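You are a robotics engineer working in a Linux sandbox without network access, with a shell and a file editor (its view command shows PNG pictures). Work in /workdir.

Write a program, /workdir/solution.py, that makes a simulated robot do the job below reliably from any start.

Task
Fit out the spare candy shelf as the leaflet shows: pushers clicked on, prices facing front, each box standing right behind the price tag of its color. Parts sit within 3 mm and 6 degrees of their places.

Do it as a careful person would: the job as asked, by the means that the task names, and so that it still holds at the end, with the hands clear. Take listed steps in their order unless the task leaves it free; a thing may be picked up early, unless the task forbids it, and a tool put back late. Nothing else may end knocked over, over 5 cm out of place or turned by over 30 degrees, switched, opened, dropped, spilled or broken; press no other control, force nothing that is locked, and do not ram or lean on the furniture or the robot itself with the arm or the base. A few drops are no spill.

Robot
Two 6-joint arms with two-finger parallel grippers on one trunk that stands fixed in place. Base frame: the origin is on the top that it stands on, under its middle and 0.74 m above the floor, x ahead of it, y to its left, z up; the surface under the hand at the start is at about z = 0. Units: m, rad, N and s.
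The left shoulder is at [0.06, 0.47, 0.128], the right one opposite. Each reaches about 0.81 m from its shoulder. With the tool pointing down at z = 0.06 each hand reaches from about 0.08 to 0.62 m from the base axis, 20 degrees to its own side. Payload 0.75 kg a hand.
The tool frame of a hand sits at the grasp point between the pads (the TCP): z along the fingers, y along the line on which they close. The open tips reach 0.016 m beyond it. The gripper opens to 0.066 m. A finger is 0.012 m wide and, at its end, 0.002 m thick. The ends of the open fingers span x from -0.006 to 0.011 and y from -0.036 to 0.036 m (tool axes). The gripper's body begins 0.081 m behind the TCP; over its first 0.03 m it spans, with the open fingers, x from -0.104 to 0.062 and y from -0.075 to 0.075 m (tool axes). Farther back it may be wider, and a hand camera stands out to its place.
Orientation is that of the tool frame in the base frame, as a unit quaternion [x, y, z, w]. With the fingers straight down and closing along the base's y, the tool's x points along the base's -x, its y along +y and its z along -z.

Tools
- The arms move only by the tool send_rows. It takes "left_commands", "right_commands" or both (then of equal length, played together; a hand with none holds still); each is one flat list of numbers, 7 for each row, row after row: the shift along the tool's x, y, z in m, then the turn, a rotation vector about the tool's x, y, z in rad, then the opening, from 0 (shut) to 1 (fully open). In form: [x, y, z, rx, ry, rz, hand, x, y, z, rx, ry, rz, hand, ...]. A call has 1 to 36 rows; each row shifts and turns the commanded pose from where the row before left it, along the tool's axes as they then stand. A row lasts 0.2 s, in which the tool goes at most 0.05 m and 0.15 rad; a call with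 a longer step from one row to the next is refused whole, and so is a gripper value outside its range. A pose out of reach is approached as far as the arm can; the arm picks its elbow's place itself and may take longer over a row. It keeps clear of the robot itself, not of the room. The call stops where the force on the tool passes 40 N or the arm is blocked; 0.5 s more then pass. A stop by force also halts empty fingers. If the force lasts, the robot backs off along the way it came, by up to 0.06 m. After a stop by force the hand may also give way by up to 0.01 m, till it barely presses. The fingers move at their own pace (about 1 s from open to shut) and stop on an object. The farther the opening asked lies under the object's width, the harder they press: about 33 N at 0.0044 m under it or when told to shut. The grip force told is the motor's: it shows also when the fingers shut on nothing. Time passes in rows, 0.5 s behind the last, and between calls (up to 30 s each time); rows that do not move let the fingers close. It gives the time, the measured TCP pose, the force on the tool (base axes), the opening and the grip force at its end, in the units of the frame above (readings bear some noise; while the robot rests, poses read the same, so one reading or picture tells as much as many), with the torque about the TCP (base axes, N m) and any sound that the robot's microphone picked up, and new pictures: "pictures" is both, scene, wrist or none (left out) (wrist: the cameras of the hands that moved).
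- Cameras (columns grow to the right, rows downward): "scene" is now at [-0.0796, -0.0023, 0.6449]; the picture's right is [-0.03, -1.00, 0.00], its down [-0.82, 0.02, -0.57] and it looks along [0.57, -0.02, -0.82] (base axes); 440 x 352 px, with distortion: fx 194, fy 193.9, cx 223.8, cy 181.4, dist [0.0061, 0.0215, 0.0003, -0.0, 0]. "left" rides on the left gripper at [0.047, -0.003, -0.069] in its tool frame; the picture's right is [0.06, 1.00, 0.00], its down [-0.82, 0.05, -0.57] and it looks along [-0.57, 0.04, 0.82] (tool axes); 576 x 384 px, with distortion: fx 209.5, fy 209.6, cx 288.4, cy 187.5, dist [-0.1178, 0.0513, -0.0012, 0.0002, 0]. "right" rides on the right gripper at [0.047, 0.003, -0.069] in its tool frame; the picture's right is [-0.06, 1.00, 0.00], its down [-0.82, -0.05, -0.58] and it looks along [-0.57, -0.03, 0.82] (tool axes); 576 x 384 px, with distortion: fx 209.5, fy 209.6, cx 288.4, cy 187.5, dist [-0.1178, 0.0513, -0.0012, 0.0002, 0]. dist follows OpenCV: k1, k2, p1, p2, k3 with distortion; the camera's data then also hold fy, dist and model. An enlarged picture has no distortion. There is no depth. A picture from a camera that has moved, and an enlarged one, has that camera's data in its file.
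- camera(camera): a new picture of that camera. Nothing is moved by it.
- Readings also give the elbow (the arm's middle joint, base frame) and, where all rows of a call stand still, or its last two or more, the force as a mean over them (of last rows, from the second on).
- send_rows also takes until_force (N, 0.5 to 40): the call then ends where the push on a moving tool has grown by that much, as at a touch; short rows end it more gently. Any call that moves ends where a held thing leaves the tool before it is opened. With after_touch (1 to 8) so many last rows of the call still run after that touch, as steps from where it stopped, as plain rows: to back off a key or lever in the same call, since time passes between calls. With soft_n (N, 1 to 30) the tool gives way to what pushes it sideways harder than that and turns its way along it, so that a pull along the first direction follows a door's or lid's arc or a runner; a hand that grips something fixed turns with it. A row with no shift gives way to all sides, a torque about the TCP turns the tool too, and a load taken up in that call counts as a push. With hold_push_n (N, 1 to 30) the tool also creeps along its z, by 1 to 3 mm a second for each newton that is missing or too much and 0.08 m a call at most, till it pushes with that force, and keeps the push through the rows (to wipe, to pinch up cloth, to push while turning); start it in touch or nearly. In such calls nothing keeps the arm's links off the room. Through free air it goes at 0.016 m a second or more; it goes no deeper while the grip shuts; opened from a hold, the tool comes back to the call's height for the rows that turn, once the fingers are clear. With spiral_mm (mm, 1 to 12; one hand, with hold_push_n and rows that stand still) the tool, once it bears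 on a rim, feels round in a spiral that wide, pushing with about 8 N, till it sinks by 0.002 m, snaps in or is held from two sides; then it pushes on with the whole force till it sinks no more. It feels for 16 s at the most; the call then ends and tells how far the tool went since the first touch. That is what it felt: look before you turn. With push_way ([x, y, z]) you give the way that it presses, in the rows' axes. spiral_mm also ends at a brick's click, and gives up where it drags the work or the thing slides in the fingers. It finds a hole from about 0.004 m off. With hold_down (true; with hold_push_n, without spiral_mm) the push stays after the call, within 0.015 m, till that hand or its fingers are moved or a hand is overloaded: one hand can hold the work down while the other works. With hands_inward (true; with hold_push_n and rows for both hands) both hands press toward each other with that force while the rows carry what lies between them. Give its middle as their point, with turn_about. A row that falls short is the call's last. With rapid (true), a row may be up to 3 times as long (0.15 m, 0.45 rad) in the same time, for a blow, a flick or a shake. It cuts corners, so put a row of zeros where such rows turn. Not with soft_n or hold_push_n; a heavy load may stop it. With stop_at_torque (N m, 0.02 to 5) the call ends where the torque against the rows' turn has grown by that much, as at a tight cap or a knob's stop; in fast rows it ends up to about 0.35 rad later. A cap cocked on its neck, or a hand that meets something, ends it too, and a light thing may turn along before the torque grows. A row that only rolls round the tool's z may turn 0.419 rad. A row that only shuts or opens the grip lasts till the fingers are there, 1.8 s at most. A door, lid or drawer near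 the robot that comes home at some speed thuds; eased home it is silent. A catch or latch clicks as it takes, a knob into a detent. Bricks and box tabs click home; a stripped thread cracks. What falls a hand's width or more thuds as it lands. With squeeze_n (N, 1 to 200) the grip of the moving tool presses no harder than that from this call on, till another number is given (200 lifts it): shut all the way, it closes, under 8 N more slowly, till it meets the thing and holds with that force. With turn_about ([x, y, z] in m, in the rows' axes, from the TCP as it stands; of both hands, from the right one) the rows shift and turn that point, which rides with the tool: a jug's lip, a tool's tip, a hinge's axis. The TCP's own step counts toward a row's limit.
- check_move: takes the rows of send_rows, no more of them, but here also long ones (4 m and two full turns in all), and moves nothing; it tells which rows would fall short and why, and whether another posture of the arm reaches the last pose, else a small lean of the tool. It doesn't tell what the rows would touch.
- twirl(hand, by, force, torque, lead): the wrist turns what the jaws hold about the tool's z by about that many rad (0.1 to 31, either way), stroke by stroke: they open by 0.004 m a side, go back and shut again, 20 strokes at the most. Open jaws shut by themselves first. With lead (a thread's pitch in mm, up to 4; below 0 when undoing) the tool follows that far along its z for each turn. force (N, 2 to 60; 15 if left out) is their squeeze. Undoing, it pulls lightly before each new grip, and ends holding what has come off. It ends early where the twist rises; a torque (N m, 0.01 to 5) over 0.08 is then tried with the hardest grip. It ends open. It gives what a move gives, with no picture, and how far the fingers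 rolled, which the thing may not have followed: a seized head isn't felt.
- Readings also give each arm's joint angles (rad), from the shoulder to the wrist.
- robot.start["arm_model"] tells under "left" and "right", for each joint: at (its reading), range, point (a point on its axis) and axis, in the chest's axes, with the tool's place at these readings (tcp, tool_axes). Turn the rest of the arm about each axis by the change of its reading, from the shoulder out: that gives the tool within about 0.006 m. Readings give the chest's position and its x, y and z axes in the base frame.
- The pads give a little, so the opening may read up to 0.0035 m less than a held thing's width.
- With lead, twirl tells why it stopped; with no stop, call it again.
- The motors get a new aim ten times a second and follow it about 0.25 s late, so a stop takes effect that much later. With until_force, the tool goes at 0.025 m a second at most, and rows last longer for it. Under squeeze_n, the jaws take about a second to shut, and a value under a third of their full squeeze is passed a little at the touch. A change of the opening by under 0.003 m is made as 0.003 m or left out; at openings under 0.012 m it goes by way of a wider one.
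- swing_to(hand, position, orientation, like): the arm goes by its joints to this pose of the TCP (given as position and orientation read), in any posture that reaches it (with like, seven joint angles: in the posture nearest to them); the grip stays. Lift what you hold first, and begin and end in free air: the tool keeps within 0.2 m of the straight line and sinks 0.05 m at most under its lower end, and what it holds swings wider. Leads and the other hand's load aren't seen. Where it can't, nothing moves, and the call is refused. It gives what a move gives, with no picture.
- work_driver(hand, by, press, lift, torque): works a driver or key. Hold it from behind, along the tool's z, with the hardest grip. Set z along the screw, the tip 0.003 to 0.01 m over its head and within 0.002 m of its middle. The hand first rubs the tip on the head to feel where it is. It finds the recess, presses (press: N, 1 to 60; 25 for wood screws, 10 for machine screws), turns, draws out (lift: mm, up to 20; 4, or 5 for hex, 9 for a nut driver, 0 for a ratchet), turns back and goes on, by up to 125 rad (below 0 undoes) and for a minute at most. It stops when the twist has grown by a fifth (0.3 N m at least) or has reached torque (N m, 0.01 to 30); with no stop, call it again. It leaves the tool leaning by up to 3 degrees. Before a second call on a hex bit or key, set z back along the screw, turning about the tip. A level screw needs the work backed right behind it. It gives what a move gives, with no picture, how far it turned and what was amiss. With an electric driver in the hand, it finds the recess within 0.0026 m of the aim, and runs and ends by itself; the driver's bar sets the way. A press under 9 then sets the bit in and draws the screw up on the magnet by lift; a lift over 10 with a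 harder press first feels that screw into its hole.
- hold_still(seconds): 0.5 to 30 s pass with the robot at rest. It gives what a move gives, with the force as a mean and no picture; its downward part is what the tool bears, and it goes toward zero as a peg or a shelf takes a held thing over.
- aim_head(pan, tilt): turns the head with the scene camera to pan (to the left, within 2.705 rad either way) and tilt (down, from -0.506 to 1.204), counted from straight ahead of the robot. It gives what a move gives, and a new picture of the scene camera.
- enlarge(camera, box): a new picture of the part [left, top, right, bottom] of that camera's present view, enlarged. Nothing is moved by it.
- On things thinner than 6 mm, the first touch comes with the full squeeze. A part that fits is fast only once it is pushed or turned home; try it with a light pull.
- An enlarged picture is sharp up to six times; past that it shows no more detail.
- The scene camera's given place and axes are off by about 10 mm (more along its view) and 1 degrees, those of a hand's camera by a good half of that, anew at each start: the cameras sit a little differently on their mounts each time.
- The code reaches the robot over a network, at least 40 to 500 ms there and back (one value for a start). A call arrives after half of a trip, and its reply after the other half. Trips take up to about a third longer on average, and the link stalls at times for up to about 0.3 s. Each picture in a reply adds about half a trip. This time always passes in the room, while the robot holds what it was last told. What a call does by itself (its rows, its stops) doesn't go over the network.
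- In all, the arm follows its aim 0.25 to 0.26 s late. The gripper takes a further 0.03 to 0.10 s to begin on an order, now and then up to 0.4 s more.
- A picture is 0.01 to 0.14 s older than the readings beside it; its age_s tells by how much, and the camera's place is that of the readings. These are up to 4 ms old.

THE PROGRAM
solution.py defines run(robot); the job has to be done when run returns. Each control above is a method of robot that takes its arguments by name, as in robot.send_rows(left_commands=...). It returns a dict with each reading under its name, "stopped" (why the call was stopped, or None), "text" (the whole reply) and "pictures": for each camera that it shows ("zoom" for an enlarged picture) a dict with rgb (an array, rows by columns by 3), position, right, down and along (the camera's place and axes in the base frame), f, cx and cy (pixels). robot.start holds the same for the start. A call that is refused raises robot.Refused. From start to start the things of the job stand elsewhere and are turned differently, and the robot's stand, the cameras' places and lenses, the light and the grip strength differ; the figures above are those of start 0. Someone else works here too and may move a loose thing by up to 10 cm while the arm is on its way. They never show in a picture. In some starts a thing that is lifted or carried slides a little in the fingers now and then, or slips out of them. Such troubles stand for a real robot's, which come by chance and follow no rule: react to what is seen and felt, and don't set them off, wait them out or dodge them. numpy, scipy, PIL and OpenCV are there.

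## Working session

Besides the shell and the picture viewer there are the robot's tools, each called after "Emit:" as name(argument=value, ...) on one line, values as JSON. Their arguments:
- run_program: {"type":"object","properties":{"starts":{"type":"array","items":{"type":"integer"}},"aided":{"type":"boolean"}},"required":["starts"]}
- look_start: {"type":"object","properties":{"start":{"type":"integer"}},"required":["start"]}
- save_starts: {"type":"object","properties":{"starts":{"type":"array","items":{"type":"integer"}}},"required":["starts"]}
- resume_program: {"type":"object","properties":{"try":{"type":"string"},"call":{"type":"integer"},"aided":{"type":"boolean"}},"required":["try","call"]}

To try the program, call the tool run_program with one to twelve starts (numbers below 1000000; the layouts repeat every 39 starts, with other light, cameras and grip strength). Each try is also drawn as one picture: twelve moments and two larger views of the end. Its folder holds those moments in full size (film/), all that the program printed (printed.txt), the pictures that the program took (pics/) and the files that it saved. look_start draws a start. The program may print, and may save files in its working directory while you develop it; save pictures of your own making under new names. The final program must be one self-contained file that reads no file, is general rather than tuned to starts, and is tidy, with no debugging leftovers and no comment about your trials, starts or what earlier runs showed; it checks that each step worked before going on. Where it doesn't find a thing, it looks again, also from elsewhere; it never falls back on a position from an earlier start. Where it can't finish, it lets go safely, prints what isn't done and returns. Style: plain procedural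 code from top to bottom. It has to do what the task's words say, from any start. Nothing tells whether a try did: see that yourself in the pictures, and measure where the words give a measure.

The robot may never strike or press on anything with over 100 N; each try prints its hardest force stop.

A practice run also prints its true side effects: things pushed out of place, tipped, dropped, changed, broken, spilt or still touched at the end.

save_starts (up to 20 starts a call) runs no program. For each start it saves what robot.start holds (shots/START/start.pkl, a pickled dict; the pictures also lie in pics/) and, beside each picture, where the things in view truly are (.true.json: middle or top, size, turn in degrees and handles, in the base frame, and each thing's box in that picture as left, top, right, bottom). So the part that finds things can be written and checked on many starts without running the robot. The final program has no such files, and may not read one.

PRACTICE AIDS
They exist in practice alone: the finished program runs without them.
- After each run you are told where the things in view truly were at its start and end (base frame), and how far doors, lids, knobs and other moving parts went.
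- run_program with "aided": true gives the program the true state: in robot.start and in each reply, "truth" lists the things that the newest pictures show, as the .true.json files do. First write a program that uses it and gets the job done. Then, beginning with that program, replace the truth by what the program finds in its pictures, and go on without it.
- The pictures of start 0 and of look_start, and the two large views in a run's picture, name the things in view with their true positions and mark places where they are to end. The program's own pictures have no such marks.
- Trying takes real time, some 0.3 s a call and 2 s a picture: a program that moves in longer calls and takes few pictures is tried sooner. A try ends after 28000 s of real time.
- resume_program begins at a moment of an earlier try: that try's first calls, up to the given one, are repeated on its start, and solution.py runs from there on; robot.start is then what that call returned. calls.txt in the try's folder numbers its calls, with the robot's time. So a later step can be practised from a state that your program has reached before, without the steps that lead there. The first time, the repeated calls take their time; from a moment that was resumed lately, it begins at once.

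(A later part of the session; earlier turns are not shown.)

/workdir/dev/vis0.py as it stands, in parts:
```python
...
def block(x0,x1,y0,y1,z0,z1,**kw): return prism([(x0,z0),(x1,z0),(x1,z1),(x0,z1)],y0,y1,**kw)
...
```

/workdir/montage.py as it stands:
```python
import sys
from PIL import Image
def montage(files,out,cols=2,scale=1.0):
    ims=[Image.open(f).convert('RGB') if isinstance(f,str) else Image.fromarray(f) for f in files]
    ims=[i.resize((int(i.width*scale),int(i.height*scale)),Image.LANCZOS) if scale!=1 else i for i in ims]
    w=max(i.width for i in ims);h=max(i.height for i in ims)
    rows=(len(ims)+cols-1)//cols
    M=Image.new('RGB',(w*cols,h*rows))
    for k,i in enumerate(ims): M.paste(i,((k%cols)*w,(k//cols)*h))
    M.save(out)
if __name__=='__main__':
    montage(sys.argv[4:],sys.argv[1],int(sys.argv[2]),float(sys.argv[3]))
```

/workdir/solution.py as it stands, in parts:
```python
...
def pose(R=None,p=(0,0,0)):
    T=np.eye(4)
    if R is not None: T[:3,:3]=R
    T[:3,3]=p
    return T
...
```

View /workdir/m1.png

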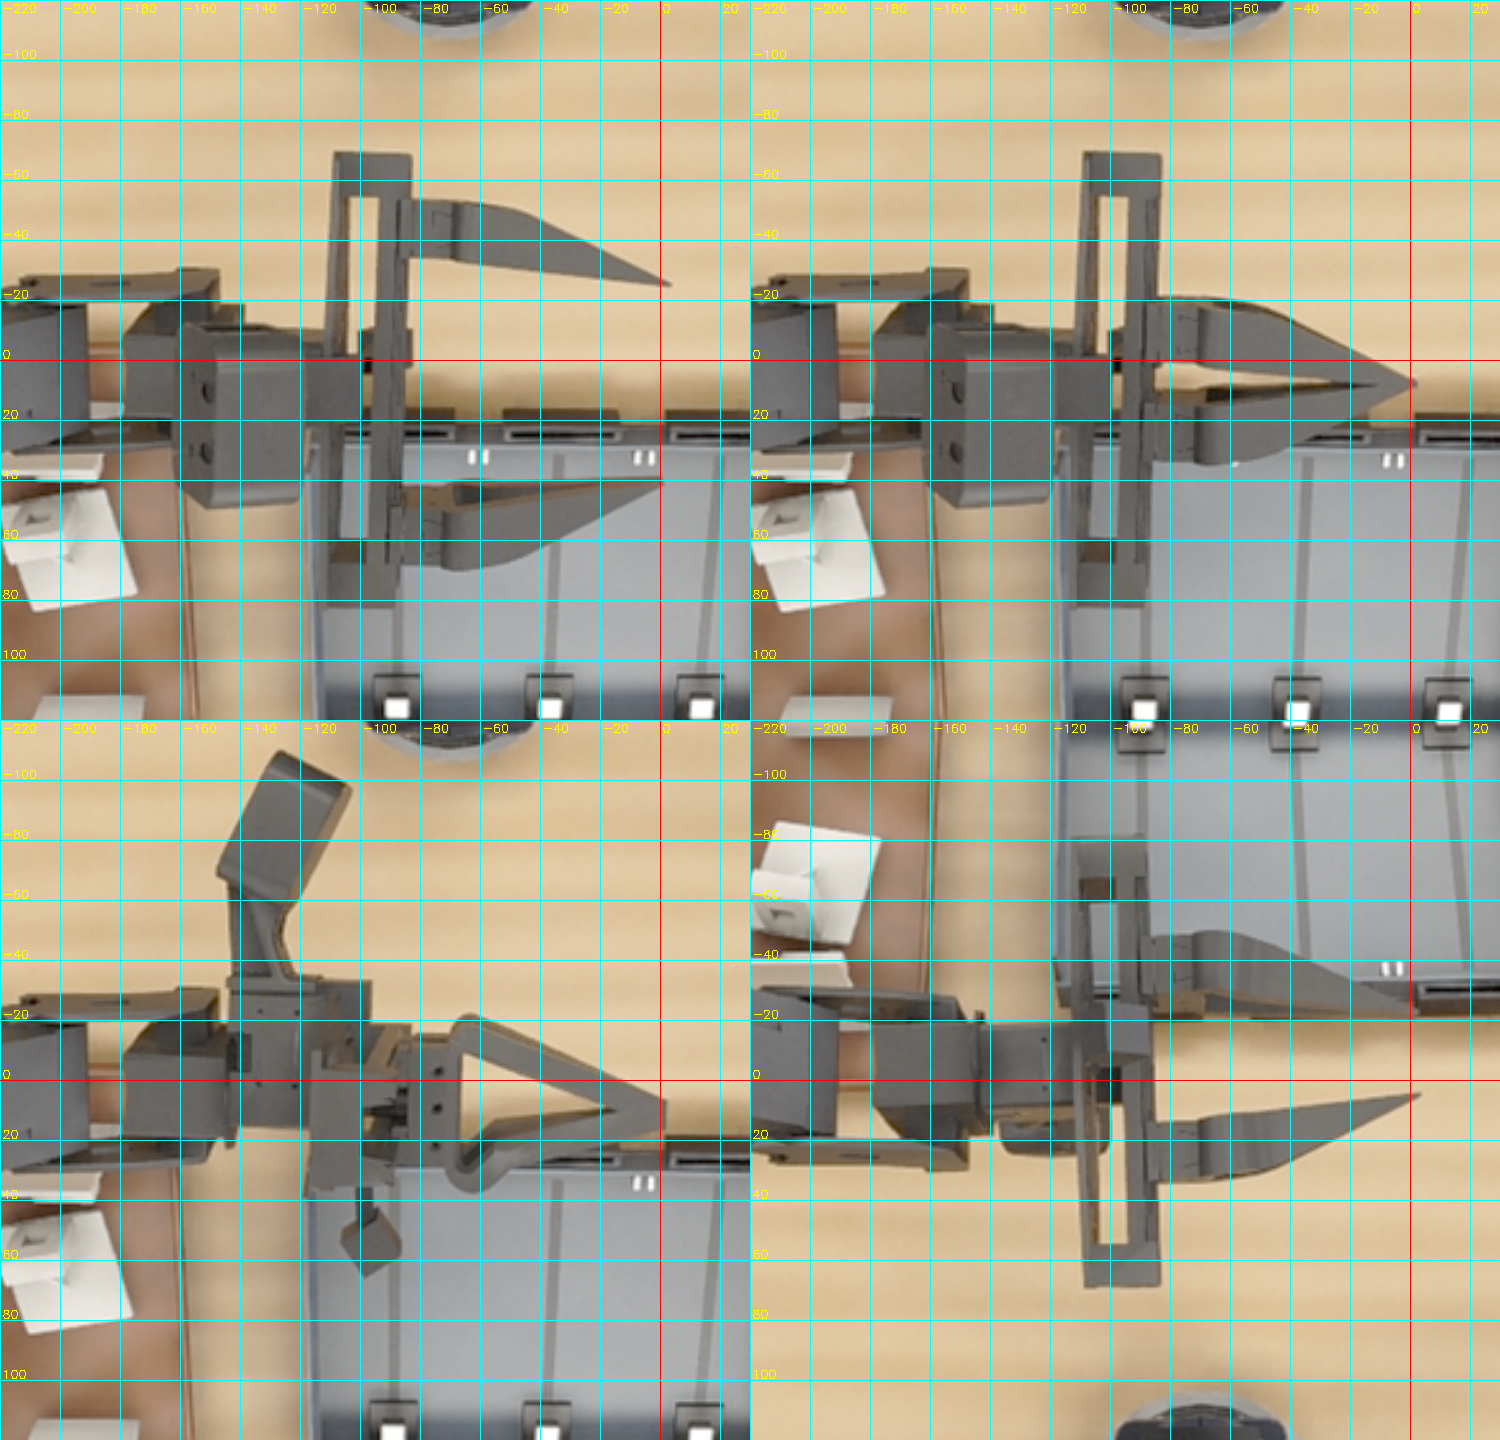

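```bash
mkdir -p /workdir/src && cd /workdir && cat > src/a_geometry.py <<'E'
"""Fits out the spare candy shelf: dividers, pushers, price tags and boxes, in the leaflet's order.

Poses are 4 x 4 matrices in a world frame that lies on the table, close to the robot's base frame.
"""
import itertools

import cv2
import numpy as np
from scipy.optimize import least_squares
from scipy.spatial.transform import Rotation

MM = 0.001
DEG = np.pi / 180
X, Y, Z = np.eye(3)
inv = np.linalg.inv
norm = np.linalg.norm


# ---------------------------------------------------------------- poses

def shift(x=0.0, y=0.0, z=0.0):
    T = np.eye(4)
    T[:3, 3] = x, y, z
    return T


def turn(axis, angle):
    """Turn about the axis 0, 1 or 2; many angles give many poses."""
    i, j = (axis + 1) % 3, (axis + 2) % 3
    T = np.tile(np.eye(4), np.shape(angle) + (1, 1))
    T[..., i, i] = T[..., j, j] = np.cos(angle)
    T[..., j, i] = np.sin(angle)
    T[..., i, j] = -np.sin(angle)
    return T


def frame(rotation, position=(0, 0, 0)):
    T = shift(*position)
    T[:3, :3] = rotation
    return T


def from_step(step):
    """Pose from a shift and a rotation vector."""
    return frame(cv2.Rodrigues(np.array(step[3:], float))[0], step[:3])


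def to_step(T):
    return np.r_[T[:3, 3], Rotation.from_matrix(T[:3, :3]).as_rotvec()]


def apply(T, points):
    return np.asarray(points) @ np.swapaxes(T[..., :3, :3], -1, -2) + T[..., None, :3, 3]


def unit(v):
    return v / np.maximum(norm(v, axis=-1, keepdims=True), 1e-12)


def spread(shifts, turns):
    """Six tolerances from millimetres and degrees."""
    return np.r_[np.ones(3) * shifts * MM, np.ones(3) * turns * DEG]


def adjoint(T):
    """Carries a small step from the frame T to the frame that T is given in."""
    R = T[:3, :3]
    return np.block([[R, np.cross(T[:3, 3], R.T).T], [np.zeros((3, 3)), R]])


# ---------------------------------------------------------------- arm kinematics

HANDS = ('left', 'right')
OTHER = {'left': 'right', 'right': 'left'}
SIDE = {'left': 1, 'right': -1}
SHOULDER = {hand: np.array([0.06, 0.47 * SIDE[hand], 0.128]) for hand in HANDS}
UPPER_ARM, FOREARM, TOOL = 0.30594, 0.3, 0.1998
JOINT_LOW = np.array([-2.9, -1.55, 0.3, -2.95, 0.25, -2.95])
JOINT_HIGH = np.array([2.9, 1.38, 2.8, 2.95, 2.14, 2.95])
DOWN = turn(1, np.pi)
OPENING = 0.066


def links(hand, q):
    """Frames of the elbow, the wrist and the tool at the joint angles q."""
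    q = np.moveaxis(q, -1, 0)
    elbow = shift(*SHOULDER[hand]) @ turn(2, q[0]) @ turn(1, q[1]) @ shift(z=UPPER_ARM)
    wrist = elbow @ turn(1, q[2]) @ shift(z=FOREARM)
    return elbow, wrist, wrist @ turn(2, q[3]) @ turn(1, q[4]) @ turn(2, q[5]) @ shift(z=TOOL)


def angles(hand, T):
    """Joint angles of a tool pose. Out of reach, the elbow comes out straight."""
    w = np.moveaxis(T[..., :3, 3] - T[..., :3, 2] * TOOL - SHOULDER[hand], -1, 0)
    bend = np.arccos(np.clip(((w * w).sum(0) - UPPER_ARM ** 2 - FOREARM ** 2) / (2 * UPPER_ARM * FOREARM), -1, 1))
    waist = np.arctan2(w[1], w[0])
    lean = np.arctan2(np.hypot(w[0], w[1]), w[2]) - np.arctan2(FOREARM * np.sin(bend), UPPER_ARM + FOREARM * np.cos(bend))
    M = turn(1, -lean - bend) @ turn(2, -waist) @ T
    return np.stack([waist, lean, bend, np.arctan2(M[..., 1, 2], M[..., 0, 2]), np.arccos(np.clip(M[..., 2, 2], -1, 1)),
                     np.arctan2(M[..., 2, 1], -M[..., 2, 0])], -1)


def joint_room(q):
    """Distance to the nearest joint limit."""
    return np.minimum(q - JOINT_LOW, JOINT_HIGH - q).min(-1)
E
cat > dev/e4.py <<'E'
import pickle
LOG=[]
CMD={}
def reading(r,h): return frame(Rotation.from_quat(r[h+'_orientation']).as_matrix(),r[h+'_position'])
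def campose(p): return frame(Rotation.from_matrix(np.array([p['right'],p['down'],p['along']]).T).as_matrix(),p['position'])
def rows_to(h,T):
    qa,qb=angles(h,CMD[h]),angles(h,T)
    for n in range(1,200):
        P=links(h,np.linspace(qa,qb,n+1))[2];S=np.array([to_step(inv(a)@b) for a,b in zip(P,P[1:])])
        if norm(S[:,:3],axis=1).max()<0.045 and norm(S[:,3:],axis=1).max()<0.145: break
    CMD[h]=T
    return np.c_[np.r_[S,np.zeros((2,6))],np.ones(n+2)]
def jm(robot,h,T):
    R=rows_to(h,T)
    for i in range(0,len(R),36): r=robot.send_rows(**{h+'_commands':R[i:i+36].ravel().tolist()})
    if r['stopped'] or any('reach' in k for k in r): print('!!',r['text'][:200])
    return r
def run(robot):
    tr={t['name']:t for t in robot.start['truth']}
    sh=tr['spare candy shelf'];S=shift(*sh['centre'][:2])@turn(2,(sh['yaw']+90)*DEG)@shift(-0.006)
    park={h:shift(0.14,0.56*SIDE[h],0.27)@DOWN for h in HANDS}
    park={h:links(h,np.array([0.0,-0.75,2.2,0,1.6,0]))[2] for h in HANDS}
    for h in HANDS:
        CMD[h]=reading(robot.start,h);r=jm(robot,h,park[h])
    r=robot.aim_head(pan=0.0,tilt=0.95);p=r['pictures']['scene'];LOG.append(('full','scene',p,r))
    C=campose(p)
    def zoom(tag,P,margin=0):
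        Pc=apply(inv(C),P);uv=Pc[:,:2]/Pc[:,2:]*p['f']+[p['cx'],p['cy']]
        box=np.r_[uv.min(0)-margin,uv.max(0)+margin].clip(0,[440,352,440,352])
        z=robot.enlarge(camera='scene',box=box.tolist())['pictures']['zoom'];LOG.append((tag,'scene',z,box))
    cube=lambda x0,x1,y0,y1,z0,z1:np.array(list(itertools.product((x0,x1),(y0,y1),(z0,z1))))
    zoom('mid',cube(0.1,0.55,-0.27,0.23,0,0.0))
    zoom('shelf',apply(S,cube(-.115,.125,-.125,.125,0,0.05)),3)
    zoom('ltray',cube(0.08,0.52,0.1,0.46,0,0.03))
    zoom('rtray',cube(0.12,0.56,-0.5,-0.15,0,0.05))
    zoom('leaflet',apply(S,cube(0.2,0.3,0.1,0.5,0.0,0.26)))
    zoom('boxes',np.concatenate([cube(-.04,.04,-.04,.04,-.046,.046)+tr[n]['centre'] for n in tr if 'box' in n] or [cube(0.12,0.56,-0.5,-0.15,0,0.05)]))
    for h in HANDS:
        M=inv(reading(robot.start,h))@campose(robot.start['pictures'][h]);s=SIDE[h]
        ray=M[:3,:3]@unit(np.array([0,-0.37,1]))
        def view(target,az,lean,roll,dist):
            v=target[:2]-SHOULDER[h][:2];a=np.arctan2(v[1],v[0])+az*DEG*s
            R=turn(2,a)@turn(1,-lean*DEG)@DOWN@turn(2,roll*DEG*s)
            return shift(*(target-R[:3,:3]@(M[:3,3]+ray*dist)))@R
        tray=np.array(tr['divider tray' if s>0 else 'candy tray']['centre'])
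        c=S[:3,3]
        for k,a in enumerate([(tray,0,0,0,0.32),(c,0,15,0,0.3),(c,-25,30,-80,0.27),(c,-20,45,-150,0.25),(c,0,45,-40,0.32),(c,25,25,60,0.24),(c,-30,35,130,0.26),(c,-50,30,30,0.24),(c,0,10,0,0.22)]):
            T=view(*a);q=angles(h,T)
            if joint_room(q)<0: print('skip',h,k,np.round(q,2));continue
            r=jm(robot,h,T)
            z=robot.enlarge(camera=h,box=[110,0,466,200] if k>1 else [60,0,516,280])['pictures']['zoom'];LOG.append(('tray' if k==0 else 'cal',h,z,r))
        jm(robot,h,park[h])
    pickle.dump((LOG,robot.start),open('log.pkl','wb'))
E
cat src/a_geometry.py dev/e4.py > solution.py; cat > dev/t1.py <<'E'
exec(open('solution.py').read())
import json
np.set_printoptions(precision=2,suppress=True,linewidth=200)
for st in (0,12,17,21,30):
  tr={t['name']:t for t in json.load(open(f'shots/{st}/pics/000_scene.true.json'))['things']};start=pickle.load(open(f'shots/{st}/start.pkl','rb'))
  sh=tr['spare candy shelf'];S=shift(*sh['centre'][:2])@turn(2,(sh['yaw']+90)*DEG)@shift(-0.006)
  for h in HANDS:
        if st==0: print(links(h,np.array([0.0,-0.75,2.2,0,1.6,0]))[2][:3,3],angles(h,reading(start,h)),start[h+'_joint angles'])
        M=inv(reading(start,h))@campose(start['pictures'][h]);s=SIDE[h]
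        ray=M[:3,:3]@unit(np.array([0,-0.37,1]))
        def view(target,az,lean,roll,dist):
            v=target[:2]-SHOULDER[h][:2];a=np.arctan2(v[1],v[0])+az*DEG*s
            R=turn(2,a)@turn(1,-lean*DEG)@DOWN@turn(2,roll*DEG*s)
            return shift(*(target-R[:3,:3]@(M[:3,3]+ray*dist)))@R
        tray=np.array(tr['divider tray' if s>0 else 'candy tray']['centre'])
        c=S[:3,3]
        for k,a in enumerate([(tray,0,0,0,0.32),(c,0,15,0,0.3),(c,-25,30,-80,0.27),(c,-20,45,-150,0.25),(c,0,45,-40,0.32),(c,25,25,60,0.24),(c,-30,35,130,0.26),(c,-50,30,30,0.24),(c,0,10,0,0.22)]):
            T=view(*a);q=angles(h,T)
            B=apply(inv(S)@T,[[-.11,0,-.12],[0,.075,-.08],[0,-.075,-.08],[0,0,0.016],[0,0,-.2]])
            if st in(17,21): print(st,h,k,T[:3,3],q,'%.2f'%joint_room(q),'minz %.3f maxx %.3f'%(B[:,2].min(),B[:,0].max()))
E
python3 dev/t1.py
```

```text
[0.17 0.47 0.19] [-0.94  0.66  0.76  0.    1.75 -0.93] [0.941, 0.461, 0.0, 0.96, 0.0, 1.747, 0.932]
[ 0.17 -0.47  0.19] [ 0.7   0.28  1.2  -0.    1.68  0.69] [0.696, 0.082, 0.0, 1.398, -0.002, 1.682, 0.691]
17 left 0 [0.36 0.2  0.25] [-0.73  0.35  1.11  0.    1.68 -0.  ] 0.46 minz 0.234 maxx 0.044
17 left 1 [ 0.33 -0.03  0.21] [-1.08  0.81  0.55  0.    1.51 -0.  ] 0.25 minz 0.191 maxx -0.001
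17 left 2 [ 0.34 -0.01  0.17] [-0.94  0.6   1.12 -0.33  1.   -0.7 ] 0.75 minz 0.151 maxx 0.060
17 left 3 [0.34 0.   0.13] [-0.89  0.5   1.49 -0.74  0.57 -1.56] 0.32 minz 0.122 maxx 0.018
17 left 4 [0.26 0.05 0.15] [-1.15  0.19  1.85  0.16  0.32 -0.9 ] 0.07 minz 0.141 maxx -0.084
17 left 5 [ 0.31 -0.05  0.15] [-1.19  0.75  0.91  0.25  1.12  0.43] 0.61 minz 0.131 maxx -0.019
17 left 6 [ 0.39 -0.01  0.16] [-0.84  0.7   1.01 -0.49  1.02 -3.08] -0.13 minz 0.144 maxx 0.046
17 left 7 [ 0.41 -0.02  0.14] [-0.8   0.99  0.53 -0.48  1.41  1.7 ] 0.23 minz 0.122 maxx 0.095
17 left 8 [ 0.35 -0.08  0.14] [-1.08  1.23  0.   -0.    1.74  0.  ] -0.30 minz 0.125 maxx 0.034
17 right 0 [ 0.31 -0.41  0.25] [ 0.25 -0.13  1.65 -0.    1.63  0.  ] 0.51 minz 0.233 maxx 0.083
17 right 1 [ 0.31 -0.17  0.21] [ 0.87  0.13  1.54 -0.    1.21  0.  ] 0.93 minz 0.192 maxx 0.004
17 right 2 [ 0.32 -0.2   0.17] [0.64 0.03 1.86 0.41 0.86 0.53] 0.61 minz 0.152 maxx 0.065
17 right 3 [ 0.32 -0.21  0.13] [ 0.54 -0.02  2.15  0.96  0.57  1.22] 0.32 minz 0.122 maxx 0.022
17 right 4 [ 0.23 -0.24  0.15] [ 1.02 -0.44  2.39 -0.27  0.43  1.05] 0.18 minz 0.141 maxx -0.078
17 right 5 [ 0.3  -0.15  0.15] [ 1.04  0.16  1.76 -0.32  0.88 -0.28] 0.63 minz 0.132 maxx -0.017
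17 right 6 [ 0.37 -0.2   0.16] [0.5  0.15 1.8  0.62 0.89 2.8 ] 0.15 minz 0.145 maxx 0.052
17 right 7 [ 0.39 -0.2   0.14] [ 0.47  0.36  1.56  0.56  1.12 -2.02] 0.87 minz 0.123 maxx 0.098
17 right 8 [ 0.35 -0.13  0.14] [ 0.87  0.39  1.42  0.    1.15 -0.  ] 0.90 minz 0.126 maxx 0.037
21 left 0 [0.28 0.37 0.25] [-0.43 -0.19  1.69  0.    1.64 -0.01] 0.50 minz 0.234 maxx 0.049
21 left 1 [0.29 0.13 0.21] [-0.98  0.18  1.49  0.    1.21 -0.  ] 0.93 minz 0.191 maxx 0.004
21 left 2 [0.3  0.16 0.17] [-0.77  0.08  1.82 -0.41  0.86 -0.54] 0.61 minz 0.152 maxx 0.066
21 left 3 [0.3  0.17 0.13] [-0.67  0.02  2.11 -0.96  0.55 -1.23] 0.30 minz 0.121 maxx 0.024
21 left 4 [0.21 0.21 0.15] [-1.12 -0.38  2.36  0.26  0.4  -1.04] 0.15 minz 0.141 maxx -0.076
21 left 5 [0.28 0.11 0.15] [-1.14  0.2   1.71  0.31  0.88  0.29] 0.63 minz 0.131 maxx -0.017
21 left 6 [0.34 0.16 0.16] [-0.62  0.19  1.75 -0.61  0.88 -2.81] 0.14 minz 0.143 maxx 0.053
21 left 7 [0.37 0.15 0.14] [-0.59  0.4   1.52 -0.56  1.12  2.  ] 0.87 minz 0.122 maxx 0.098
21 left 8 [0.32 0.09 0.14] [-0.98  0.44  1.36  0.    1.17 -0.  ] 0.92 minz 0.125 maxx 0.037
21 right 0 [ 0.36 -0.26  0.25] [ 0.61  0.22  1.28  0.    1.64 -0.  ] 0.50 minz 0.233 maxx 0.112
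21 right 1 [ 0.3  -0.01  0.21] [ 1.1   0.56  0.96  0.    1.35 -0.  ] 0.66 minz 0.192 maxx 0.016
21 right 2 [ 0.31 -0.04  0.17] [0.94 0.41 1.39 0.36 0.92 0.64] 0.67 minz 0.152 maxx 0.079
21 right 3 [ 0.31 -0.05  0.13] [0.88 0.34 1.73 0.84 0.53 1.43] 0.28 minz 0.122 maxx 0.035
21 right 4 [ 0.23 -0.09  0.15] [ 1.18  0.02  2.04 -0.19  0.31  0.94] 0.06 minz 0.141 maxx -0.058
21 right 5 [0.28 0.01 0.15] [ 1.22  0.55  1.22 -0.27  1.01 -0.38] 0.76 minz 0.132 maxx -0.010
21 right 6 [ 0.35 -0.03  0.16] [0.83 0.51 1.3  0.53 0.94 2.99] -0.04 minz 0.145 maxx 0.068
21 right 7 [ 0.38 -0.02  0.14] [ 0.79  0.75  0.96  0.51  1.26 -1.82] 0.63 minz 0.123 maxx 0.105
21 right 8 [0.32 0.03 0.14] [ 1.09  0.86  0.68  0.    1.43 -0.  ] 0.38 minz 0.126 maxx 0.045
```

Emit:
run_program(starts=[0,5,8,11,12,13,14,17,21,24,25,35], aided=true)

```text
start 0: the program ran to its end; ended at 89 s after 45 calls; force stops 0; side effects: none; picture: runs/008_start0/film.png
truly, at the start (base frame, m): lane divider middle [0.346, 0.325, 0.033], turned -89.0 degrees; lane divider middle [0.347, 0.27, 0.033], turned -89.0 degrees; red price tag middle [0.466, -0.322, 0.023], turned -99.0 degrees; raisin box middle [0.363, -0.413, 0.05], turned -99.0 degrees; green price tag middle [0.292, -0.296, 0.023], turned -99.0 degrees; mint box middle [0.45, -0.426, 0.05], turned -99.0 degrees; yellow price tag middle [0.379, -0.309, 0.023], turned -99.0 degrees; fruit chew box middle [0.291, -0.398, 0.05], turned -178.0 degrees; lane pusher middle [0.258, 0.188, 0.036], turned -89.0 degrees; lane pusher middle [0.324, 0.195, 0.022], turned 79.0 degrees; lane pusher middle [0.434, 0.191, 0.036], turned -89.0 degrees; spare candy shelf middle [0.365, -0.052, 0.03], turned -89.0 degrees; divider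 tray middle [0.347, 0.245, 0.009], turned -89.0 degrees; candy tray middle [0.37, -0.364, 0.007], turned -99.0 degrees; candy shelf leaflet middle [0.595, 0.251, 0.133], turned -89.0 degrees
truly, at the end (base frame, m): lane divider middle [0.346, 0.325, 0.033], turned -89.0 degrees; lane divider middle [0.347, 0.27, 0.033], turned -89.0 degrees; red price tag middle [0.466, -0.322, 0.023], turned -99.0 degrees; raisin box middle [0.363, -0.413, 0.05], turned -99.0 degrees; green price tag middle [0.292, -0.296, 0.023], turned -99.0 degrees; mint box middle [0.45, -0.426, 0.05], turned -99.0 degrees; yellow price tag middle [0.379, -0.309, 0.023], turned -99.0 degrees; fruit chew box middle [0.291, -0.398, 0.05], turned -178.0 degrees; lane pusher middle [0.258, 0.188, 0.036], turned -89.0 degrees; lane pusher middle [0.324, 0.195, 0.022], turned 79.0 degrees; lane pusher middle [0.434, 0.191, 0.036], turned -89.0 degrees; candy tray middle [0.37, -0.364, 0.007], turned -99.0 degrees; divider tray middle [0.347, 0.245, 0.009], turned -89.0 degrees
skip left 6 [-0.78  0.52  1.29 -0.53  0.94 -2.99]

start 5: the program ran to its end; ended at 78 s after 45 calls; force stops 0; side effects: none; picture: runs/008_start5/film.png
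truly, at the start (base frame, m): lane divider middle [0.283, 0.315, 0.033], turned -82.0 degrees; lane divider middle [0.291, 0.261, 0.033], turned -82.0 degrees; red price tag middle [0.413, -0.271, 0.023], turned -74.0 degrees; raisin box middle [0.379, -0.417, 0.05], turned 106.0 degrees; green price tag middle [0.244, -0.32, 0.023], turned -74.0 degrees; mint box middle [0.442, -0.372, 0.05], turned -74.0 degrees; yellow price tag middle [0.328, -0.296, 0.023], turned -74.0 degrees; fruit chew box middle [0.273, -0.421, 0.05], turned -74.0 degrees; lane pusher middle [0.212, 0.169, 0.036], turned -82.0 degrees; lane pusher middle [0.3, 0.181, 0.036], turned -82.0 degrees; lane pusher middle [0.387, 0.193, 0.036], turned -82.0 degrees; divider tray middle [0.294, 0.236, 0.009], turned -82.0 degrees; spare candy shelf middle [0.325, -0.063, 0.03], turned -89.0 degrees; candy shelf leaflet middle [0.558, 0.239, 0.133], turned -89.0 degrees; candy tray middle [0.344, -0.349, 0.007], turned -74.0 degrees
truly, at the end (base frame, m): lane divider middle [0.283, 0.315, 0.033], turned -82.0 degrees; lane divider middle [0.291, 0.261, 0.033], turned -82.0 degrees; red price tag middle [0.413, -0.271, 0.023], turned -74.0 degrees; raisin box middle [0.379, -0.417, 0.05], turned 106.0 degrees; green price tag middle [0.244, -0.32, 0.023], turned -74.0 degrees; mint box middle [0.442, -0.372, 0.05], turned -74.0 degrees; yellow price tag middle [0.328, -0.296, 0.023], turned -74.0 degrees; fruit chew box middle [0.273, -0.421, 0.05], turned -74.0 degrees; lane pusher middle [0.212, 0.169, 0.036], turned -82.0 degrees; lane pusher middle [0.3, 0.181, 0.036], turned -82.0 degrees; lane pusher middle [0.387, 0.193, 0.036], turned -82.0 degrees; candy tray middle [0.344, -0.349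, 0.007], turned -74.0 degrees; divider tray middle [0.294, 0.236, 0.009], turned -82.0 degrees
skip left 6 [-0.84  0.49  1.34 -0.54  0.93 -2.97]

start 8: the program ran to its end; ended at 89 s after 47 calls; force stops 0; side effects: none; picture: runs/008_start8/film.png
truly, at the start (base frame, m): lane divider middle [0.415, 0.352, 0.033], turned -105.0 degrees; lane divider middle [0.401, 0.299, 0.033], turned -105.0 degrees; red price tag middle [0.389, -0.228, 0.023], turned -102.0 degrees; raisin box middle [0.276, -0.304, 0.05], turned 65.0 degrees; green price tag middle [0.216, -0.192, 0.023], turned -102.0 degrees; mint box middle [0.367, -0.331, 0.05], turned -102.0 degrees; yellow price tag middle [0.303, -0.21, 0.023], turned -102.0 degrees; fruit chew box middle [0.2, -0.267, 0.05], turned 61.0 degrees; lane pusher middle [0.282, 0.266, 0.022], turned 166.0 degrees; lane pusher middle [0.378, 0.223, 0.036], turned -105.0 degrees; lane pusher middle [0.454, 0.222, 0.022], turned 49.0 degrees; spare candy shelf middle [0.359, 0.013, 0.03], turned -102.0 degrees; candy tray middle [0.291, -0.264, 0.007], turned -102.0 degrees; divider tray middle [0.394, 0.275, 0.009], turned -105.0 degrees; candy shelf leaflet middle [0.651, 0.258, 0.133], turned -102.0 degrees
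truly, at the end (base frame, m): lane divider middle [0.415, 0.352, 0.033], turned -105.0 degrees; lane divider middle [0.401, 0.299, 0.033], turned -105.0 degrees; red price tag middle [0.389, -0.228, 0.023], turned -102.0 degrees; raisin box middle [0.276, -0.304, 0.05], turned 65.0 degrees; green price tag middle [0.216, -0.192, 0.023], turned -102.0 degrees; mint box middle [0.367, -0.331, 0.05], turned -102.0 degrees; yellow price tag middle [0.303, -0.21, 0.023], turned -102.0 degrees; fruit chew box middle [0.2, -0.267, 0.05], turned 61.0 degrees; lane pusher middle [0.282, 0.266, 0.022], turned 166.0 degrees; lane pusher middle [0.378, 0.223, 0.036], turned -105.0 degrees; lane pusher middle [0.454, 0.222, 0.022], turned 49.0 degrees; candy tray middle [0.291, -0.264, 0.007], turned -102.0 degrees; divider tray middle [0.394, 0.275, 0.009], turned -105.0 degrees

start 11: the program ran to its end; ended at 90 s after 47 calls; force stops 0; side effects: none; picture: runs/008_start11/film.png
truly, at the start (base frame, m): lane divider middle [0.364, 0.338, 0.033], turned -106.0 degrees; lane divider middle [0.349, 0.285, 0.033], turned -106.0 degrees; red price tag middle [0.393, -0.236, 0.023], turned -89.0 degrees; raisin box middle [0.308, -0.343, 0.05], turned -89.0 degrees; green price tag middle [0.217, -0.24, 0.023], turned -89.0 degrees; mint box middle [0.375, -0.317, 0.05], turned -131.0 degrees; yellow price tag middle [0.305, -0.238, 0.023], turned -89.0 degrees; fruit chew box middle [0.22, -0.345, 0.05], turned -89.0 degrees; lane pusher middle [0.233, 0.237, 0.022], turned 73.0 degrees; lane pusher middle [0.319, 0.195, 0.022], turned 72.0 degrees; lane pusher middle [0.382, 0.176, 0.022], turned -105.0 degrees; spare candy shelf middle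 [0.312, 0.002, 0.03], turned -102.0 degrees; divider tray middle [0.343, 0.261, 0.009], turned -106.0 degrees; candy tray middle [0.306, -0.293, 0.007], turned -89.0 degrees; candy shelf leaflet middle [0.604, 0.246, 0.133], turned -102.0 degrees
truly, at the end (base frame, m): lane divider middle [0.364, 0.338, 0.033], turned -106.0 degrees; lane divider middle [0.349, 0.285, 0.033], turned -106.0 degrees; red price tag middle [0.393, -0.236, 0.023], turned -89.0 degrees; raisin box middle [0.308, -0.343, 0.05], turned -89.0 degrees; green price tag middle [0.217, -0.24, 0.023], turned -89.0 degrees; mint box middle [0.375, -0.317, 0.05], turned -131.0 degrees; yellow price tag middle [0.305, -0.238, 0.023], turned -89.0 degrees; fruit chew box middle [0.22, -0.345, 0.05], turned -89.0 degrees; lane pusher middle [0.233, 0.237, 0.022], turned 73.0 degrees; lane pusher middle [0.319, 0.195, 0.022], turned 72.0 degrees; lane pusher middle [0.382, 0.176, 0.022], turned -105.0 degrees; candy tray middle [0.306, -0.293, 0.007], turned -89.0 degrees; divider tray middle [0.343, 0.261, 0.009], turned -106.0 degrees

start 12: the program ran to its end; ended at 90 s after 47 calls; force stops 0; side effects: none; picture: runs/008_start12/film.png
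truly, at the start (base frame, m): lane divider middle [0.161, 0.335, 0.033], turned -75.0 degrees; lane divider middle [0.176, 0.282, 0.033], turned -75.0 degrees; red price tag middle [0.412, -0.233, 0.023], turned -79.0 degrees; raisin box middle [0.33, -0.351, 0.05], turned 159.0 degrees; green price tag middle [0.239, -0.268, 0.023], turned -79.0 degrees; mint box middle [0.432, -0.336, 0.05], turned -79.0 degrees; yellow price tag middle [0.325, -0.25, 0.023], turned -79.0 degrees; fruit chew box middle [0.26, -0.371, 0.05], turned -79.0 degrees; lane pusher middle [0.11, 0.181, 0.036], turned -75.0 degrees; lane pusher middle [0.188, 0.188, 0.022], turned 91.0 degrees; lane pusher middle [0.272, 0.207, 0.022], turned 19.0 degrees; spare candy shelf middle [0.259, -0.043, 0.03], turned -81.0 degrees; candy shelf leaflet middle [0.441, 0.291, 0.133], turned -81.0 degrees; candy tray middle [0.336, -0.304, 0.007], turned -79.0 degrees; divider tray middle [0.182, 0.258, 0.009], turned -75.0 degrees
truly, at the end (base frame, m): lane divider middle [0.161, 0.335, 0.033], turned -75.0 degrees; lane divider middle [0.176, 0.282, 0.033], turned -75.0 degrees; red price tag middle [0.412, -0.233, 0.023], turned -79.0 degrees; raisin box middle [0.33, -0.351, 0.05], turned 159.0 degrees; green price tag middle [0.239, -0.268, 0.023], turned -79.0 degrees; mint box middle [0.432, -0.336, 0.05], turned -79.0 degrees; yellow price tag middle [0.325, -0.25, 0.023], turned -79.0 degrees; fruit chew box middle [0.26, -0.371, 0.05], turned -79.0 degrees; lane pusher middle [0.11, 0.181, 0.036], turned -75.0 degrees; lane pusher middle [0.188, 0.188, 0.022], turned 91.0 degrees; lane pusher middle [0.272, 0.207, 0.022], turned 19.0 degrees; divider tray middle [0.182, 0.258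, 0.009], turned -75.0 degrees; candy tray middle [0.336, -0.304, 0.007], turned -79.0 degrees; candy shelf leaflet middle [0.441, 0.291, 0.133], turned -81.0 degrees

start 13: the program ran to its end; ended at 89 s after 47 calls; force stops 0; side effects: none; picture: runs/008_start13/film.png
truly, at the start (base frame, m): lane divider middle [0.219, 0.335, 0.033], turned -83.0 degrees; lane divider middle [0.226, 0.281, 0.033], turned -83.0 degrees; red price tag middle [0.464, -0.262, 0.023], turned -67.0 degrees; raisin box middle [0.424, -0.393, 0.05], turned -67.0 degrees; green price tag middle [0.302, -0.331, 0.023], turned -67.0 degrees; mint box middle [0.505, -0.358, 0.05], turned -67.0 degrees; yellow price tag middle [0.383, -0.297, 0.023], turned -67.0 degrees; fruit chew box middle [0.35, -0.443, 0.05], turned 91.0 degrees; lane pusher middle [0.134, 0.209, 0.022], turned -5.0 degrees; lane pusher middle [0.234, 0.201, 0.036], turned -83.0 degrees; lane pusher middle [0.321, 0.212, 0.036], turned -83.0 degrees; spare candy shelf middle [0.32, -0.022, 0.03], turned -78.0 degrees; divider tray middle [0.229, 0.256, 0.009], turned -83.0 degrees; candy tray middle [0.404, -0.347, 0.007], turned -67.0 degrees; candy shelf leaflet middle [0.485, 0.321, 0.133], turned -78.0 degrees
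truly, at the end (base frame, m): lane divider middle [0.219, 0.335, 0.033], turned -83.0 degrees; lane divider middle [0.226, 0.281, 0.033], turned -83.0 degrees; red price tag middle [0.464, -0.262, 0.023], turned -67.0 degrees; raisin box middle [0.424, -0.393, 0.05], turned -67.0 degrees; green price tag middle [0.302, -0.331, 0.023], turned -67.0 degrees; mint box middle [0.505, -0.358, 0.05], turned -67.0 degrees; yellow price tag middle [0.383, -0.297, 0.023], turned -67.0 degrees; fruit chew box middle [0.35, -0.443, 0.05], turned 91.0 degrees; lane pusher middle [0.134, 0.209, 0.022], turned -5.0 degrees; lane pusher middle [0.234, 0.201, 0.036], turned -83.0 degrees; lane pusher middle [0.321, 0.212, 0.036], turned -83.0 degrees; divider tray middle [0.229, 0.256, 0.009], turned -83.0 degrees; candy tray middle [0.404, -0.347, 0.007], turned -67.0 degrees; candy shelf leaflet middle [0.485, 0.321, 0.133], turned -78.0 degrees

start 14: the program ran to its end; ended at 81 s after 45 calls; force stops 0; side effects: none; picture: runs/008_start14/film.png
truly, at the start (base frame, m): lane divider middle [0.384, 0.316, 0.033], turned -98.0 degrees; lane divider middle [0.376, 0.262, 0.033], turned -98.0 degrees; red price tag middle [0.486, -0.334, 0.023], turned -106.0 degrees; raisin box middle [0.363, -0.421, 0.05], turned 84.0 degrees; green price tag middle [0.317, -0.286, 0.023], turned -106.0 degrees; mint box middle [0.478, -0.424, 0.05], turned 125.0 degrees; yellow price tag middle [0.402, -0.31, 0.023], turned -106.0 degrees; fruit chew box middle [0.289, -0.388, 0.05], turned -106.0 degrees; lane pusher middle [0.272, 0.2, 0.022], turned 52.0 degrees; lane pusher middle [0.353, 0.169, 0.022], turned -15.0 degrees; lane pusher middle [0.451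, 0.171, 0.036], turned -98.0 degrees; spare candy shelf middle [0.375, -0.06, 0.03], turned -95.0 degrees; candy tray middle [0.387, -0.363, 0.007], turned -106.0 degrees; divider tray middle [0.373, 0.237, 0.009], turned -98.0 degrees; candy shelf leaflet middle [0.63, 0.208, 0.133], turned -95.0 degrees
truly, at the end (base frame, m): lane divider middle [0.384, 0.316, 0.033], turned -98.0 degrees; lane divider middle [0.376, 0.262, 0.033], turned -98.0 degrees; red price tag middle [0.486, -0.334, 0.023], turned -106.0 degrees; raisin box middle [0.363, -0.421, 0.05], turned 84.0 degrees; green price tag middle [0.317, -0.286, 0.023], turned -106.0 degrees; mint box middle [0.478, -0.424, 0.05], turned 125.0 degrees; yellow price tag middle [0.402, -0.31, 0.023], turned -106.0 degrees; fruit chew box middle [0.289, -0.388, 0.05], turned -106.0 degrees; lane pusher middle [0.272, 0.2, 0.022], turned 52.0 degrees; lane pusher middle [0.353, 0.169, 0.022], turned -15.0 degrees; lane pusher middle [0.451, 0.171, 0.036], turned -98.0 degrees; candy tray middle [0.387, -0.363, 0.007], turned -106.0 degrees; divider tray middle [0.373, 0.237, 0.009], turned -98.0 degrees
skip left 6 [-0.78  0.56  1.24 -0.52  0.95 -3.01]

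start 17: the program ran to its end; ended at 82 s after 43 calls; force stops 0; side effects: none; picture: runs/008_start17/film.png
truly, at the start (base frame, m): lane divider middle [0.386, 0.26, 0.033], turned -90.0 degrees; lane divider middle [0.386, 0.205, 0.033], turned -90.0 degrees; red price tag middle [0.424, -0.331, 0.023], turned -81.0 degrees; raisin box middle [0.353, -0.449, 0.05], turned -81.0 degrees; green price tag middle [0.25, -0.359, 0.023], turned -81.0 degrees; mint box middle [0.44, -0.435, 0.05], turned -81.0 degrees; yellow price tag middle [0.337, -0.345, 0.023], turned -81.0 degrees; fruit chew box middle [0.266, -0.462, 0.05], turned -81.0 degrees; lane pusher middle [0.288, 0.149, 0.022], turned -21.0 degrees; lane pusher middle [0.376, 0.148, 0.022], turned -127.0 degrees; lane pusher middle [0.472, 0.125, 0.036], turned -90.0 degrees; divider tray middle [0.386, 0.18, 0.009], turned -90.0 degrees; spare candy shelf middle [0.374, -0.107, 0.03], turned -97.0 degrees; candy tray middle [0.345, -0.399, 0.007], turned -81.0 degrees; candy shelf leaflet middle [0.645, 0.161, 0.133], turned -97.0 degrees
truly, at the end (base frame, m): lane divider middle [0.386, 0.26, 0.033], turned -90.0 degrees; lane divider middle [0.386, 0.205, 0.033], turned -90.0 degrees; red price tag middle [0.424, -0.331, 0.023], turned -81.0 degrees; raisin box middle [0.353, -0.449, 0.05], turned -81.0 degrees; green price tag middle [0.25, -0.359, 0.023], turned -81.0 degrees; mint box middle [0.44, -0.435, 0.05], turned -81.0 degrees; yellow price tag middle [0.337, -0.345, 0.023], turned -81.0 degrees; fruit chew box middle [0.266, -0.462, 0.05], turned -81.0 degrees; lane pusher middle [0.288, 0.149, 0.022], turned -21.0 degrees; lane pusher middle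 [0.376, 0.148, 0.022], turned -127.0 degrees; lane pusher middle [0.472, 0.125, 0.036], turned -90.0 degrees; candy tray middle [0.345, -0.399, 0.007], turned -81.0 degrees; divider tray middle [0.386, 0.18, 0.009], turned -90.0 degrees
skip left 6 [-0.84  0.7   1.01 -0.49  1.02 -3.08]
skip left 8 [-1.08  1.23  0.   -0.    1.74  0.  ]

start 21: the program ran to its end; ended at 85 s after 45 calls; force stops 0; side effects: none; picture: runs/008_start21/film.png
truly, at the start (base frame, m): lane divider middle [0.311, 0.436, 0.033], turned -91.0 degrees; lane divider middle [0.31, 0.381, 0.033], turned -91.0 degrees; red price tag middle [0.486, -0.21, 0.023], turned -103.0 degrees; raisin box middle [0.36, -0.307, 0.05], turned -146.0 degrees; green price tag middle [0.314, -0.17, 0.023], turned -103.0 degrees; mint box middle [0.452, -0.32, 0.05], turned 4.0 degrees; yellow price tag middle [0.4, -0.19, 0.023], turned -103.0 degrees; fruit chew box middle [0.291, -0.272, 0.05], turned -103.0 degrees; lane pusher middle [0.218, 0.303, 0.036], turned -91.0 degrees; lane pusher middle [0.289, 0.294, 0.022], turned 165.0 degrees; lane pusher middle [0.373, 0.3, 0.022], turned 98.0 degrees; spare candy shelf middle [0.34, 0.064, 0.03], turned -89.0 degrees; divider tray middle [0.31, 0.356, 0.009], turned -91.0 degrees; candy tray middle [0.388, -0.243, 0.007], turned -103.0 degrees; candy shelf leaflet middle [0.568, 0.37, 0.133], turned -89.0 degrees
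truly, at the end (base frame, m): lane divider middle [0.311, 0.436, 0.033], turned -91.0 degrees; lane divider middle [0.31, 0.381, 0.033], turned -91.0 degrees; red price tag middle [0.486, -0.21, 0.023], turned -103.0 degrees; raisin box middle [0.36, -0.307, 0.05], turned -146.0 degrees; green price tag middle [0.314, -0.17, 0.023], turned -103.0 degrees; mint box middle [0.452, -0.32, 0.05], turned 4.0 degrees; yellow price tag middle [0.4, -0.19, 0.023], turned -103.0 degrees; fruit chew box middle [0.291, -0.272, 0.05], turned -103.0 degrees; lane pusher middle [0.218, 0.303, 0.036], turned -91.0 degrees; lane pusher middle [0.289, 0.294, 0.022], turned 165.0 degrees; lane pusher middle [0.373, 0.3, 0.022], turned 98.0 degrees; divider tray middle [0.31, 0.356, 0.009], turned -91.0 degrees; candy tray middle [0.388, -0.243, 0.007], turned -103.0 degrees; candy shelf leaflet middle [0.568, 0.37, 0.133], turned -89.0 degrees
skip right 6 [0.83 0.51 1.3  0.53 0.94 2.99]

start 24: the program ran to its end; ended at 88 s after 47 calls; force stops 0; side effects: none; picture: runs/008_start24/film.png
truly, at the start (base frame, m): lane divider middle [0.249, 0.346, 0.033], turned -81.0 degrees; lane divider middle [0.258, 0.292, 0.033], turned -81.0 degrees; red price tag middle [0.488, -0.204, 0.023], turned -66.0 degrees; raisin box middle [0.438, -0.32, 0.05], turned 97.0 degrees; green price tag middle [0.327, -0.276, 0.023], turned -66.0 degrees; mint box middle [0.506, -0.285, 0.05], turned 89.0 degrees; yellow price tag middle [0.407, -0.24, 0.023], turned -66.0 degrees; fruit chew box middle [0.37, -0.372, 0.05], turned -66.0 degrees; lane pusher middle [0.182, 0.198, 0.036], turned -81.0 degrees; lane pusher middle [0.269, 0.213, 0.036], turned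 -81.0 degrees; lane pusher middle [0.356, 0.227, 0.036], turned -81.0 degrees; spare candy shelf middle [0.349, -0.005, 0.03], turned -76.0 degrees; candy tray middle [0.43, -0.29, 0.007], turned -66.0 degrees; divider tray middle [0.262, 0.267, 0.009], turned -81.0 degrees; candy shelf leaflet middle [0.507, 0.342, 0.133], turned -76.0 degrees
truly, at the end (base frame, m): lane divider middle [0.249, 0.346, 0.033], turned -81.0 degrees; lane divider middle [0.258, 0.292, 0.033], turned -81.0 degrees; red price tag middle [0.488, -0.204, 0.023], turned -66.0 degrees; raisin box middle [0.438, -0.32, 0.05], turned 97.0 degrees; green price tag middle [0.327, -0.276, 0.023], turned -66.0 degrees; mint box middle [0.506, -0.285, 0.05], turned 89.0 degrees; yellow price tag middle [0.407, -0.24, 0.023], turned -66.0 degrees; fruit chew box middle [0.37, -0.372, 0.05], turned -66.0 degrees; lane pusher middle [0.182, 0.198, 0.036], turned -81.0 degrees; lane pusher middle [0.269, 0.213, 0.036], turned -81.0 degrees; lane pusher middle [0.356, 0.227, 0.036], turned -81.0 degrees; divider tray middle [0.262, 0.267, 0.009], turned -81.0 degrees; candy tray middle [0.43, -0.29, 0.007], turned -66.0 degrees; candy shelf leaflet middle [0.507, 0.342, 0.133], turned -76.0 degrees

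start 25: the program ran to its end; ended at 100 s after 47 calls; force stops 0; side effects: none; picture: runs/008_start25/film.png
truly, at the start (base frame, m): lane divider middle [0.382, 0.426, 0.033], turned -100.0 degrees; lane divider middle [0.373, 0.372, 0.033], turned -100.0 degrees; red price tag middle [0.368, -0.257, 0.023], turned -106.0 degrees; raisin box middle [0.273, -0.325, 0.05], turned 133.0 degrees; green price tag middle [0.199, -0.21, 0.023], turned -106.0 degrees; mint box middle [0.351, -0.365, 0.05], turned 29.0 degrees; yellow price tag middle [0.283, -0.233, 0.023], turned -106.0 degrees; fruit chew box middle [0.17, -0.311, 0.05], turned -106.0 degrees; lane pusher middle [0.262, 0.292, 0.022], turned 171.0 degrees; lane pusher middle [0.358, 0.293, 0.036], turned -100.0 degrees; lane pusher middle [0.436, 0.28, 0.022], turned 154.0 degrees; spare candy shelf middle [0.337, 0.025, 0.03], turned -102.0 degrees; divider tray middle [0.369, 0.347, 0.009], turned -100.0 degrees; candy tray middle [0.269, -0.286, 0.007], turned -106.0 degrees; candy shelf leaflet middle [0.629, 0.27, 0.133], turned -102.0 degrees
truly, at the end (base frame, m): lane divider middle [0.382, 0.426, 0.033], turned -100.0 degrees; lane divider middle [0.373, 0.372, 0.033], turned -100.0 degrees; red price tag middle [0.368, -0.257, 0.023], turned -106.0 degrees; raisin box middle [0.273, -0.325, 0.05], turned 133.0 degrees; green price tag middle [0.199, -0.21, 0.023], turned -106.0 degrees; mint box middle [0.351, -0.365, 0.05], turned 29.0 degrees; yellow price tag middle [0.283, -0.233, 0.023], turned -106.0 degrees; fruit chew box middle [0.17, -0.311, 0.05], turned -106.0 degrees; lane pusher middle [0.262, 0.292, 0.022], turned 171.0 degrees; lane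 pusher middle [0.358, 0.293, 0.036], turned -100.0 degrees; lane pusher middle [0.436, 0.28, 0.022], turned 154.0 degrees; candy tray middle [0.269, -0.286, 0.007], turned -106.0 degrees; divider tray middle [0.369, 0.347, 0.009], turned -100.0 degrees

start 35: the program ran to its end; ended at 90 s after 47 calls; force stops 0; side effects: none; picture: runs/008_start35/film.png
truly, at the start (base frame, m): lane divider middle [0.213, 0.331, 0.033], turned -78.0 degrees; lane divider middle [0.224, 0.277, 0.033], turned -78.0 degrees; red price tag middle [0.459, -0.226, 0.023], turned -71.0 degrees; raisin box middle [0.406, -0.369, 0.05], turned -155.0 degrees; green price tag middle [0.292, -0.283, 0.023], turned -71.0 degrees; mint box middle [0.493, -0.325, 0.05], turned -71.0 degrees; yellow price tag middle [0.375, -0.254, 0.023], turned -71.0 degrees; fruit chew box middle [0.326, -0.382, 0.05], turned -71.0 degrees; lane pusher middle [0.14, 0.169, 0.022], turned -164.0 degrees; lane pusher middle [0.223, 0.18, 0.022], turned -167.0 degrees; lane pusher middle [0.302, 0.195, 0.022], turned -68.0 degrees; candy shelf leaflet middle [0.467, 0.344, 0.133], turned -78.0 degrees; divider tray middle [0.229, 0.252, 0.009], turned -78.0 degrees; spare candy shelf middle [0.299, 0.002, 0.03], turned -78.0 degrees; candy tray middle [0.393, -0.306, 0.007], turned -71.0 degrees
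truly, at the end (base frame, m): lane divider middle [0.213, 0.331, 0.033], turned -78.0 degrees; lane divider middle [0.224, 0.277, 0.033], turned -78.0 degrees; red price tag middle [0.459, -0.226, 0.023], turned -71.0 degrees; raisin box middle [0.406, -0.369, 0.05], turned -155.0 degrees; green price tag middle [0.292, -0.283, 0.023], turned -71.0 degrees; mint box middle [0.493, -0.325, 0.05], turned -71.0 degrees; yellow price tag middle [0.375, -0.254, 0.023], turned -71.0 degrees; fruit chew box middle [0.326, -0.382, 0.05], turned -71.0 degrees; lane pusher middle [0.14, 0.169, 0.022], turned -164.0 degrees; lane pusher middle [0.223, 0.18, 0.022], turned -167.0 degrees; lane pusher middle [0.302, 0.195, 0.022], turned -68.0 degrees; divider tray middle [0.229, 0.252, 0.009], turned -78.0 degrees; candy tray middle [0.393, -0.306, 0.007], turned -71.0 degrees; candy shelf leaflet middle [0.467, 0.344, 0.133], turned -78.0 degrees
```

```bash
cd /workdir; cat runs/008_start*/printed.txt | head -30; du -sh runs/008_start0; df -h . | tail -1
```

```text
skip left 6 [-0.78  0.52  1.29 -0.53  0.94 -2.99]
skip left 6 [-0.78  0.56  1.24 -0.52  0.95 -3.01]
skip left 6 [-0.84  0.7   1.01 -0.49  1.02 -3.08]
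skip left 8 [-1.08  1.23  0.   -0.    1.74  0.  ]
skip right 6 [0.83 0.51 1.3  0.53 0.94 2.99]
skip left 6 [-0.84  0.49  1.34 -0.54  0.93 -2.97]
28M	runs/008_start0
/dev/vda        252G  2.0G   80G   3% /
```

```bash
cd /workdir && cat > dev/ld.py <<'E'
import pickle,glob,json,numpy as np
from montage import montage
np.set_printoptions(precision=2,suppress=True,linewidth=200)
STARTS=[0,5,8,11,12,13,14,17,21,24,25,35]
def load(s): return pickle.load(open(f'runs/008_start{s}/log.pkl','rb'))
def truth(s): return json.load(open(f'shots/{s}/pics/000_scene.true.json'))['things']
E
python3 - <<'E'
exec(open('dev/ld.py').read())
A=[load(s)[0] for s in STARTS]
for tag,out in(('leaflet','m1.png'),('boxes','m2.png')):
    montage([x[2]['rgb'] for L in A for x in L if x[0]==tag],out,4,0.95)
E
```

```text
(no output)
```

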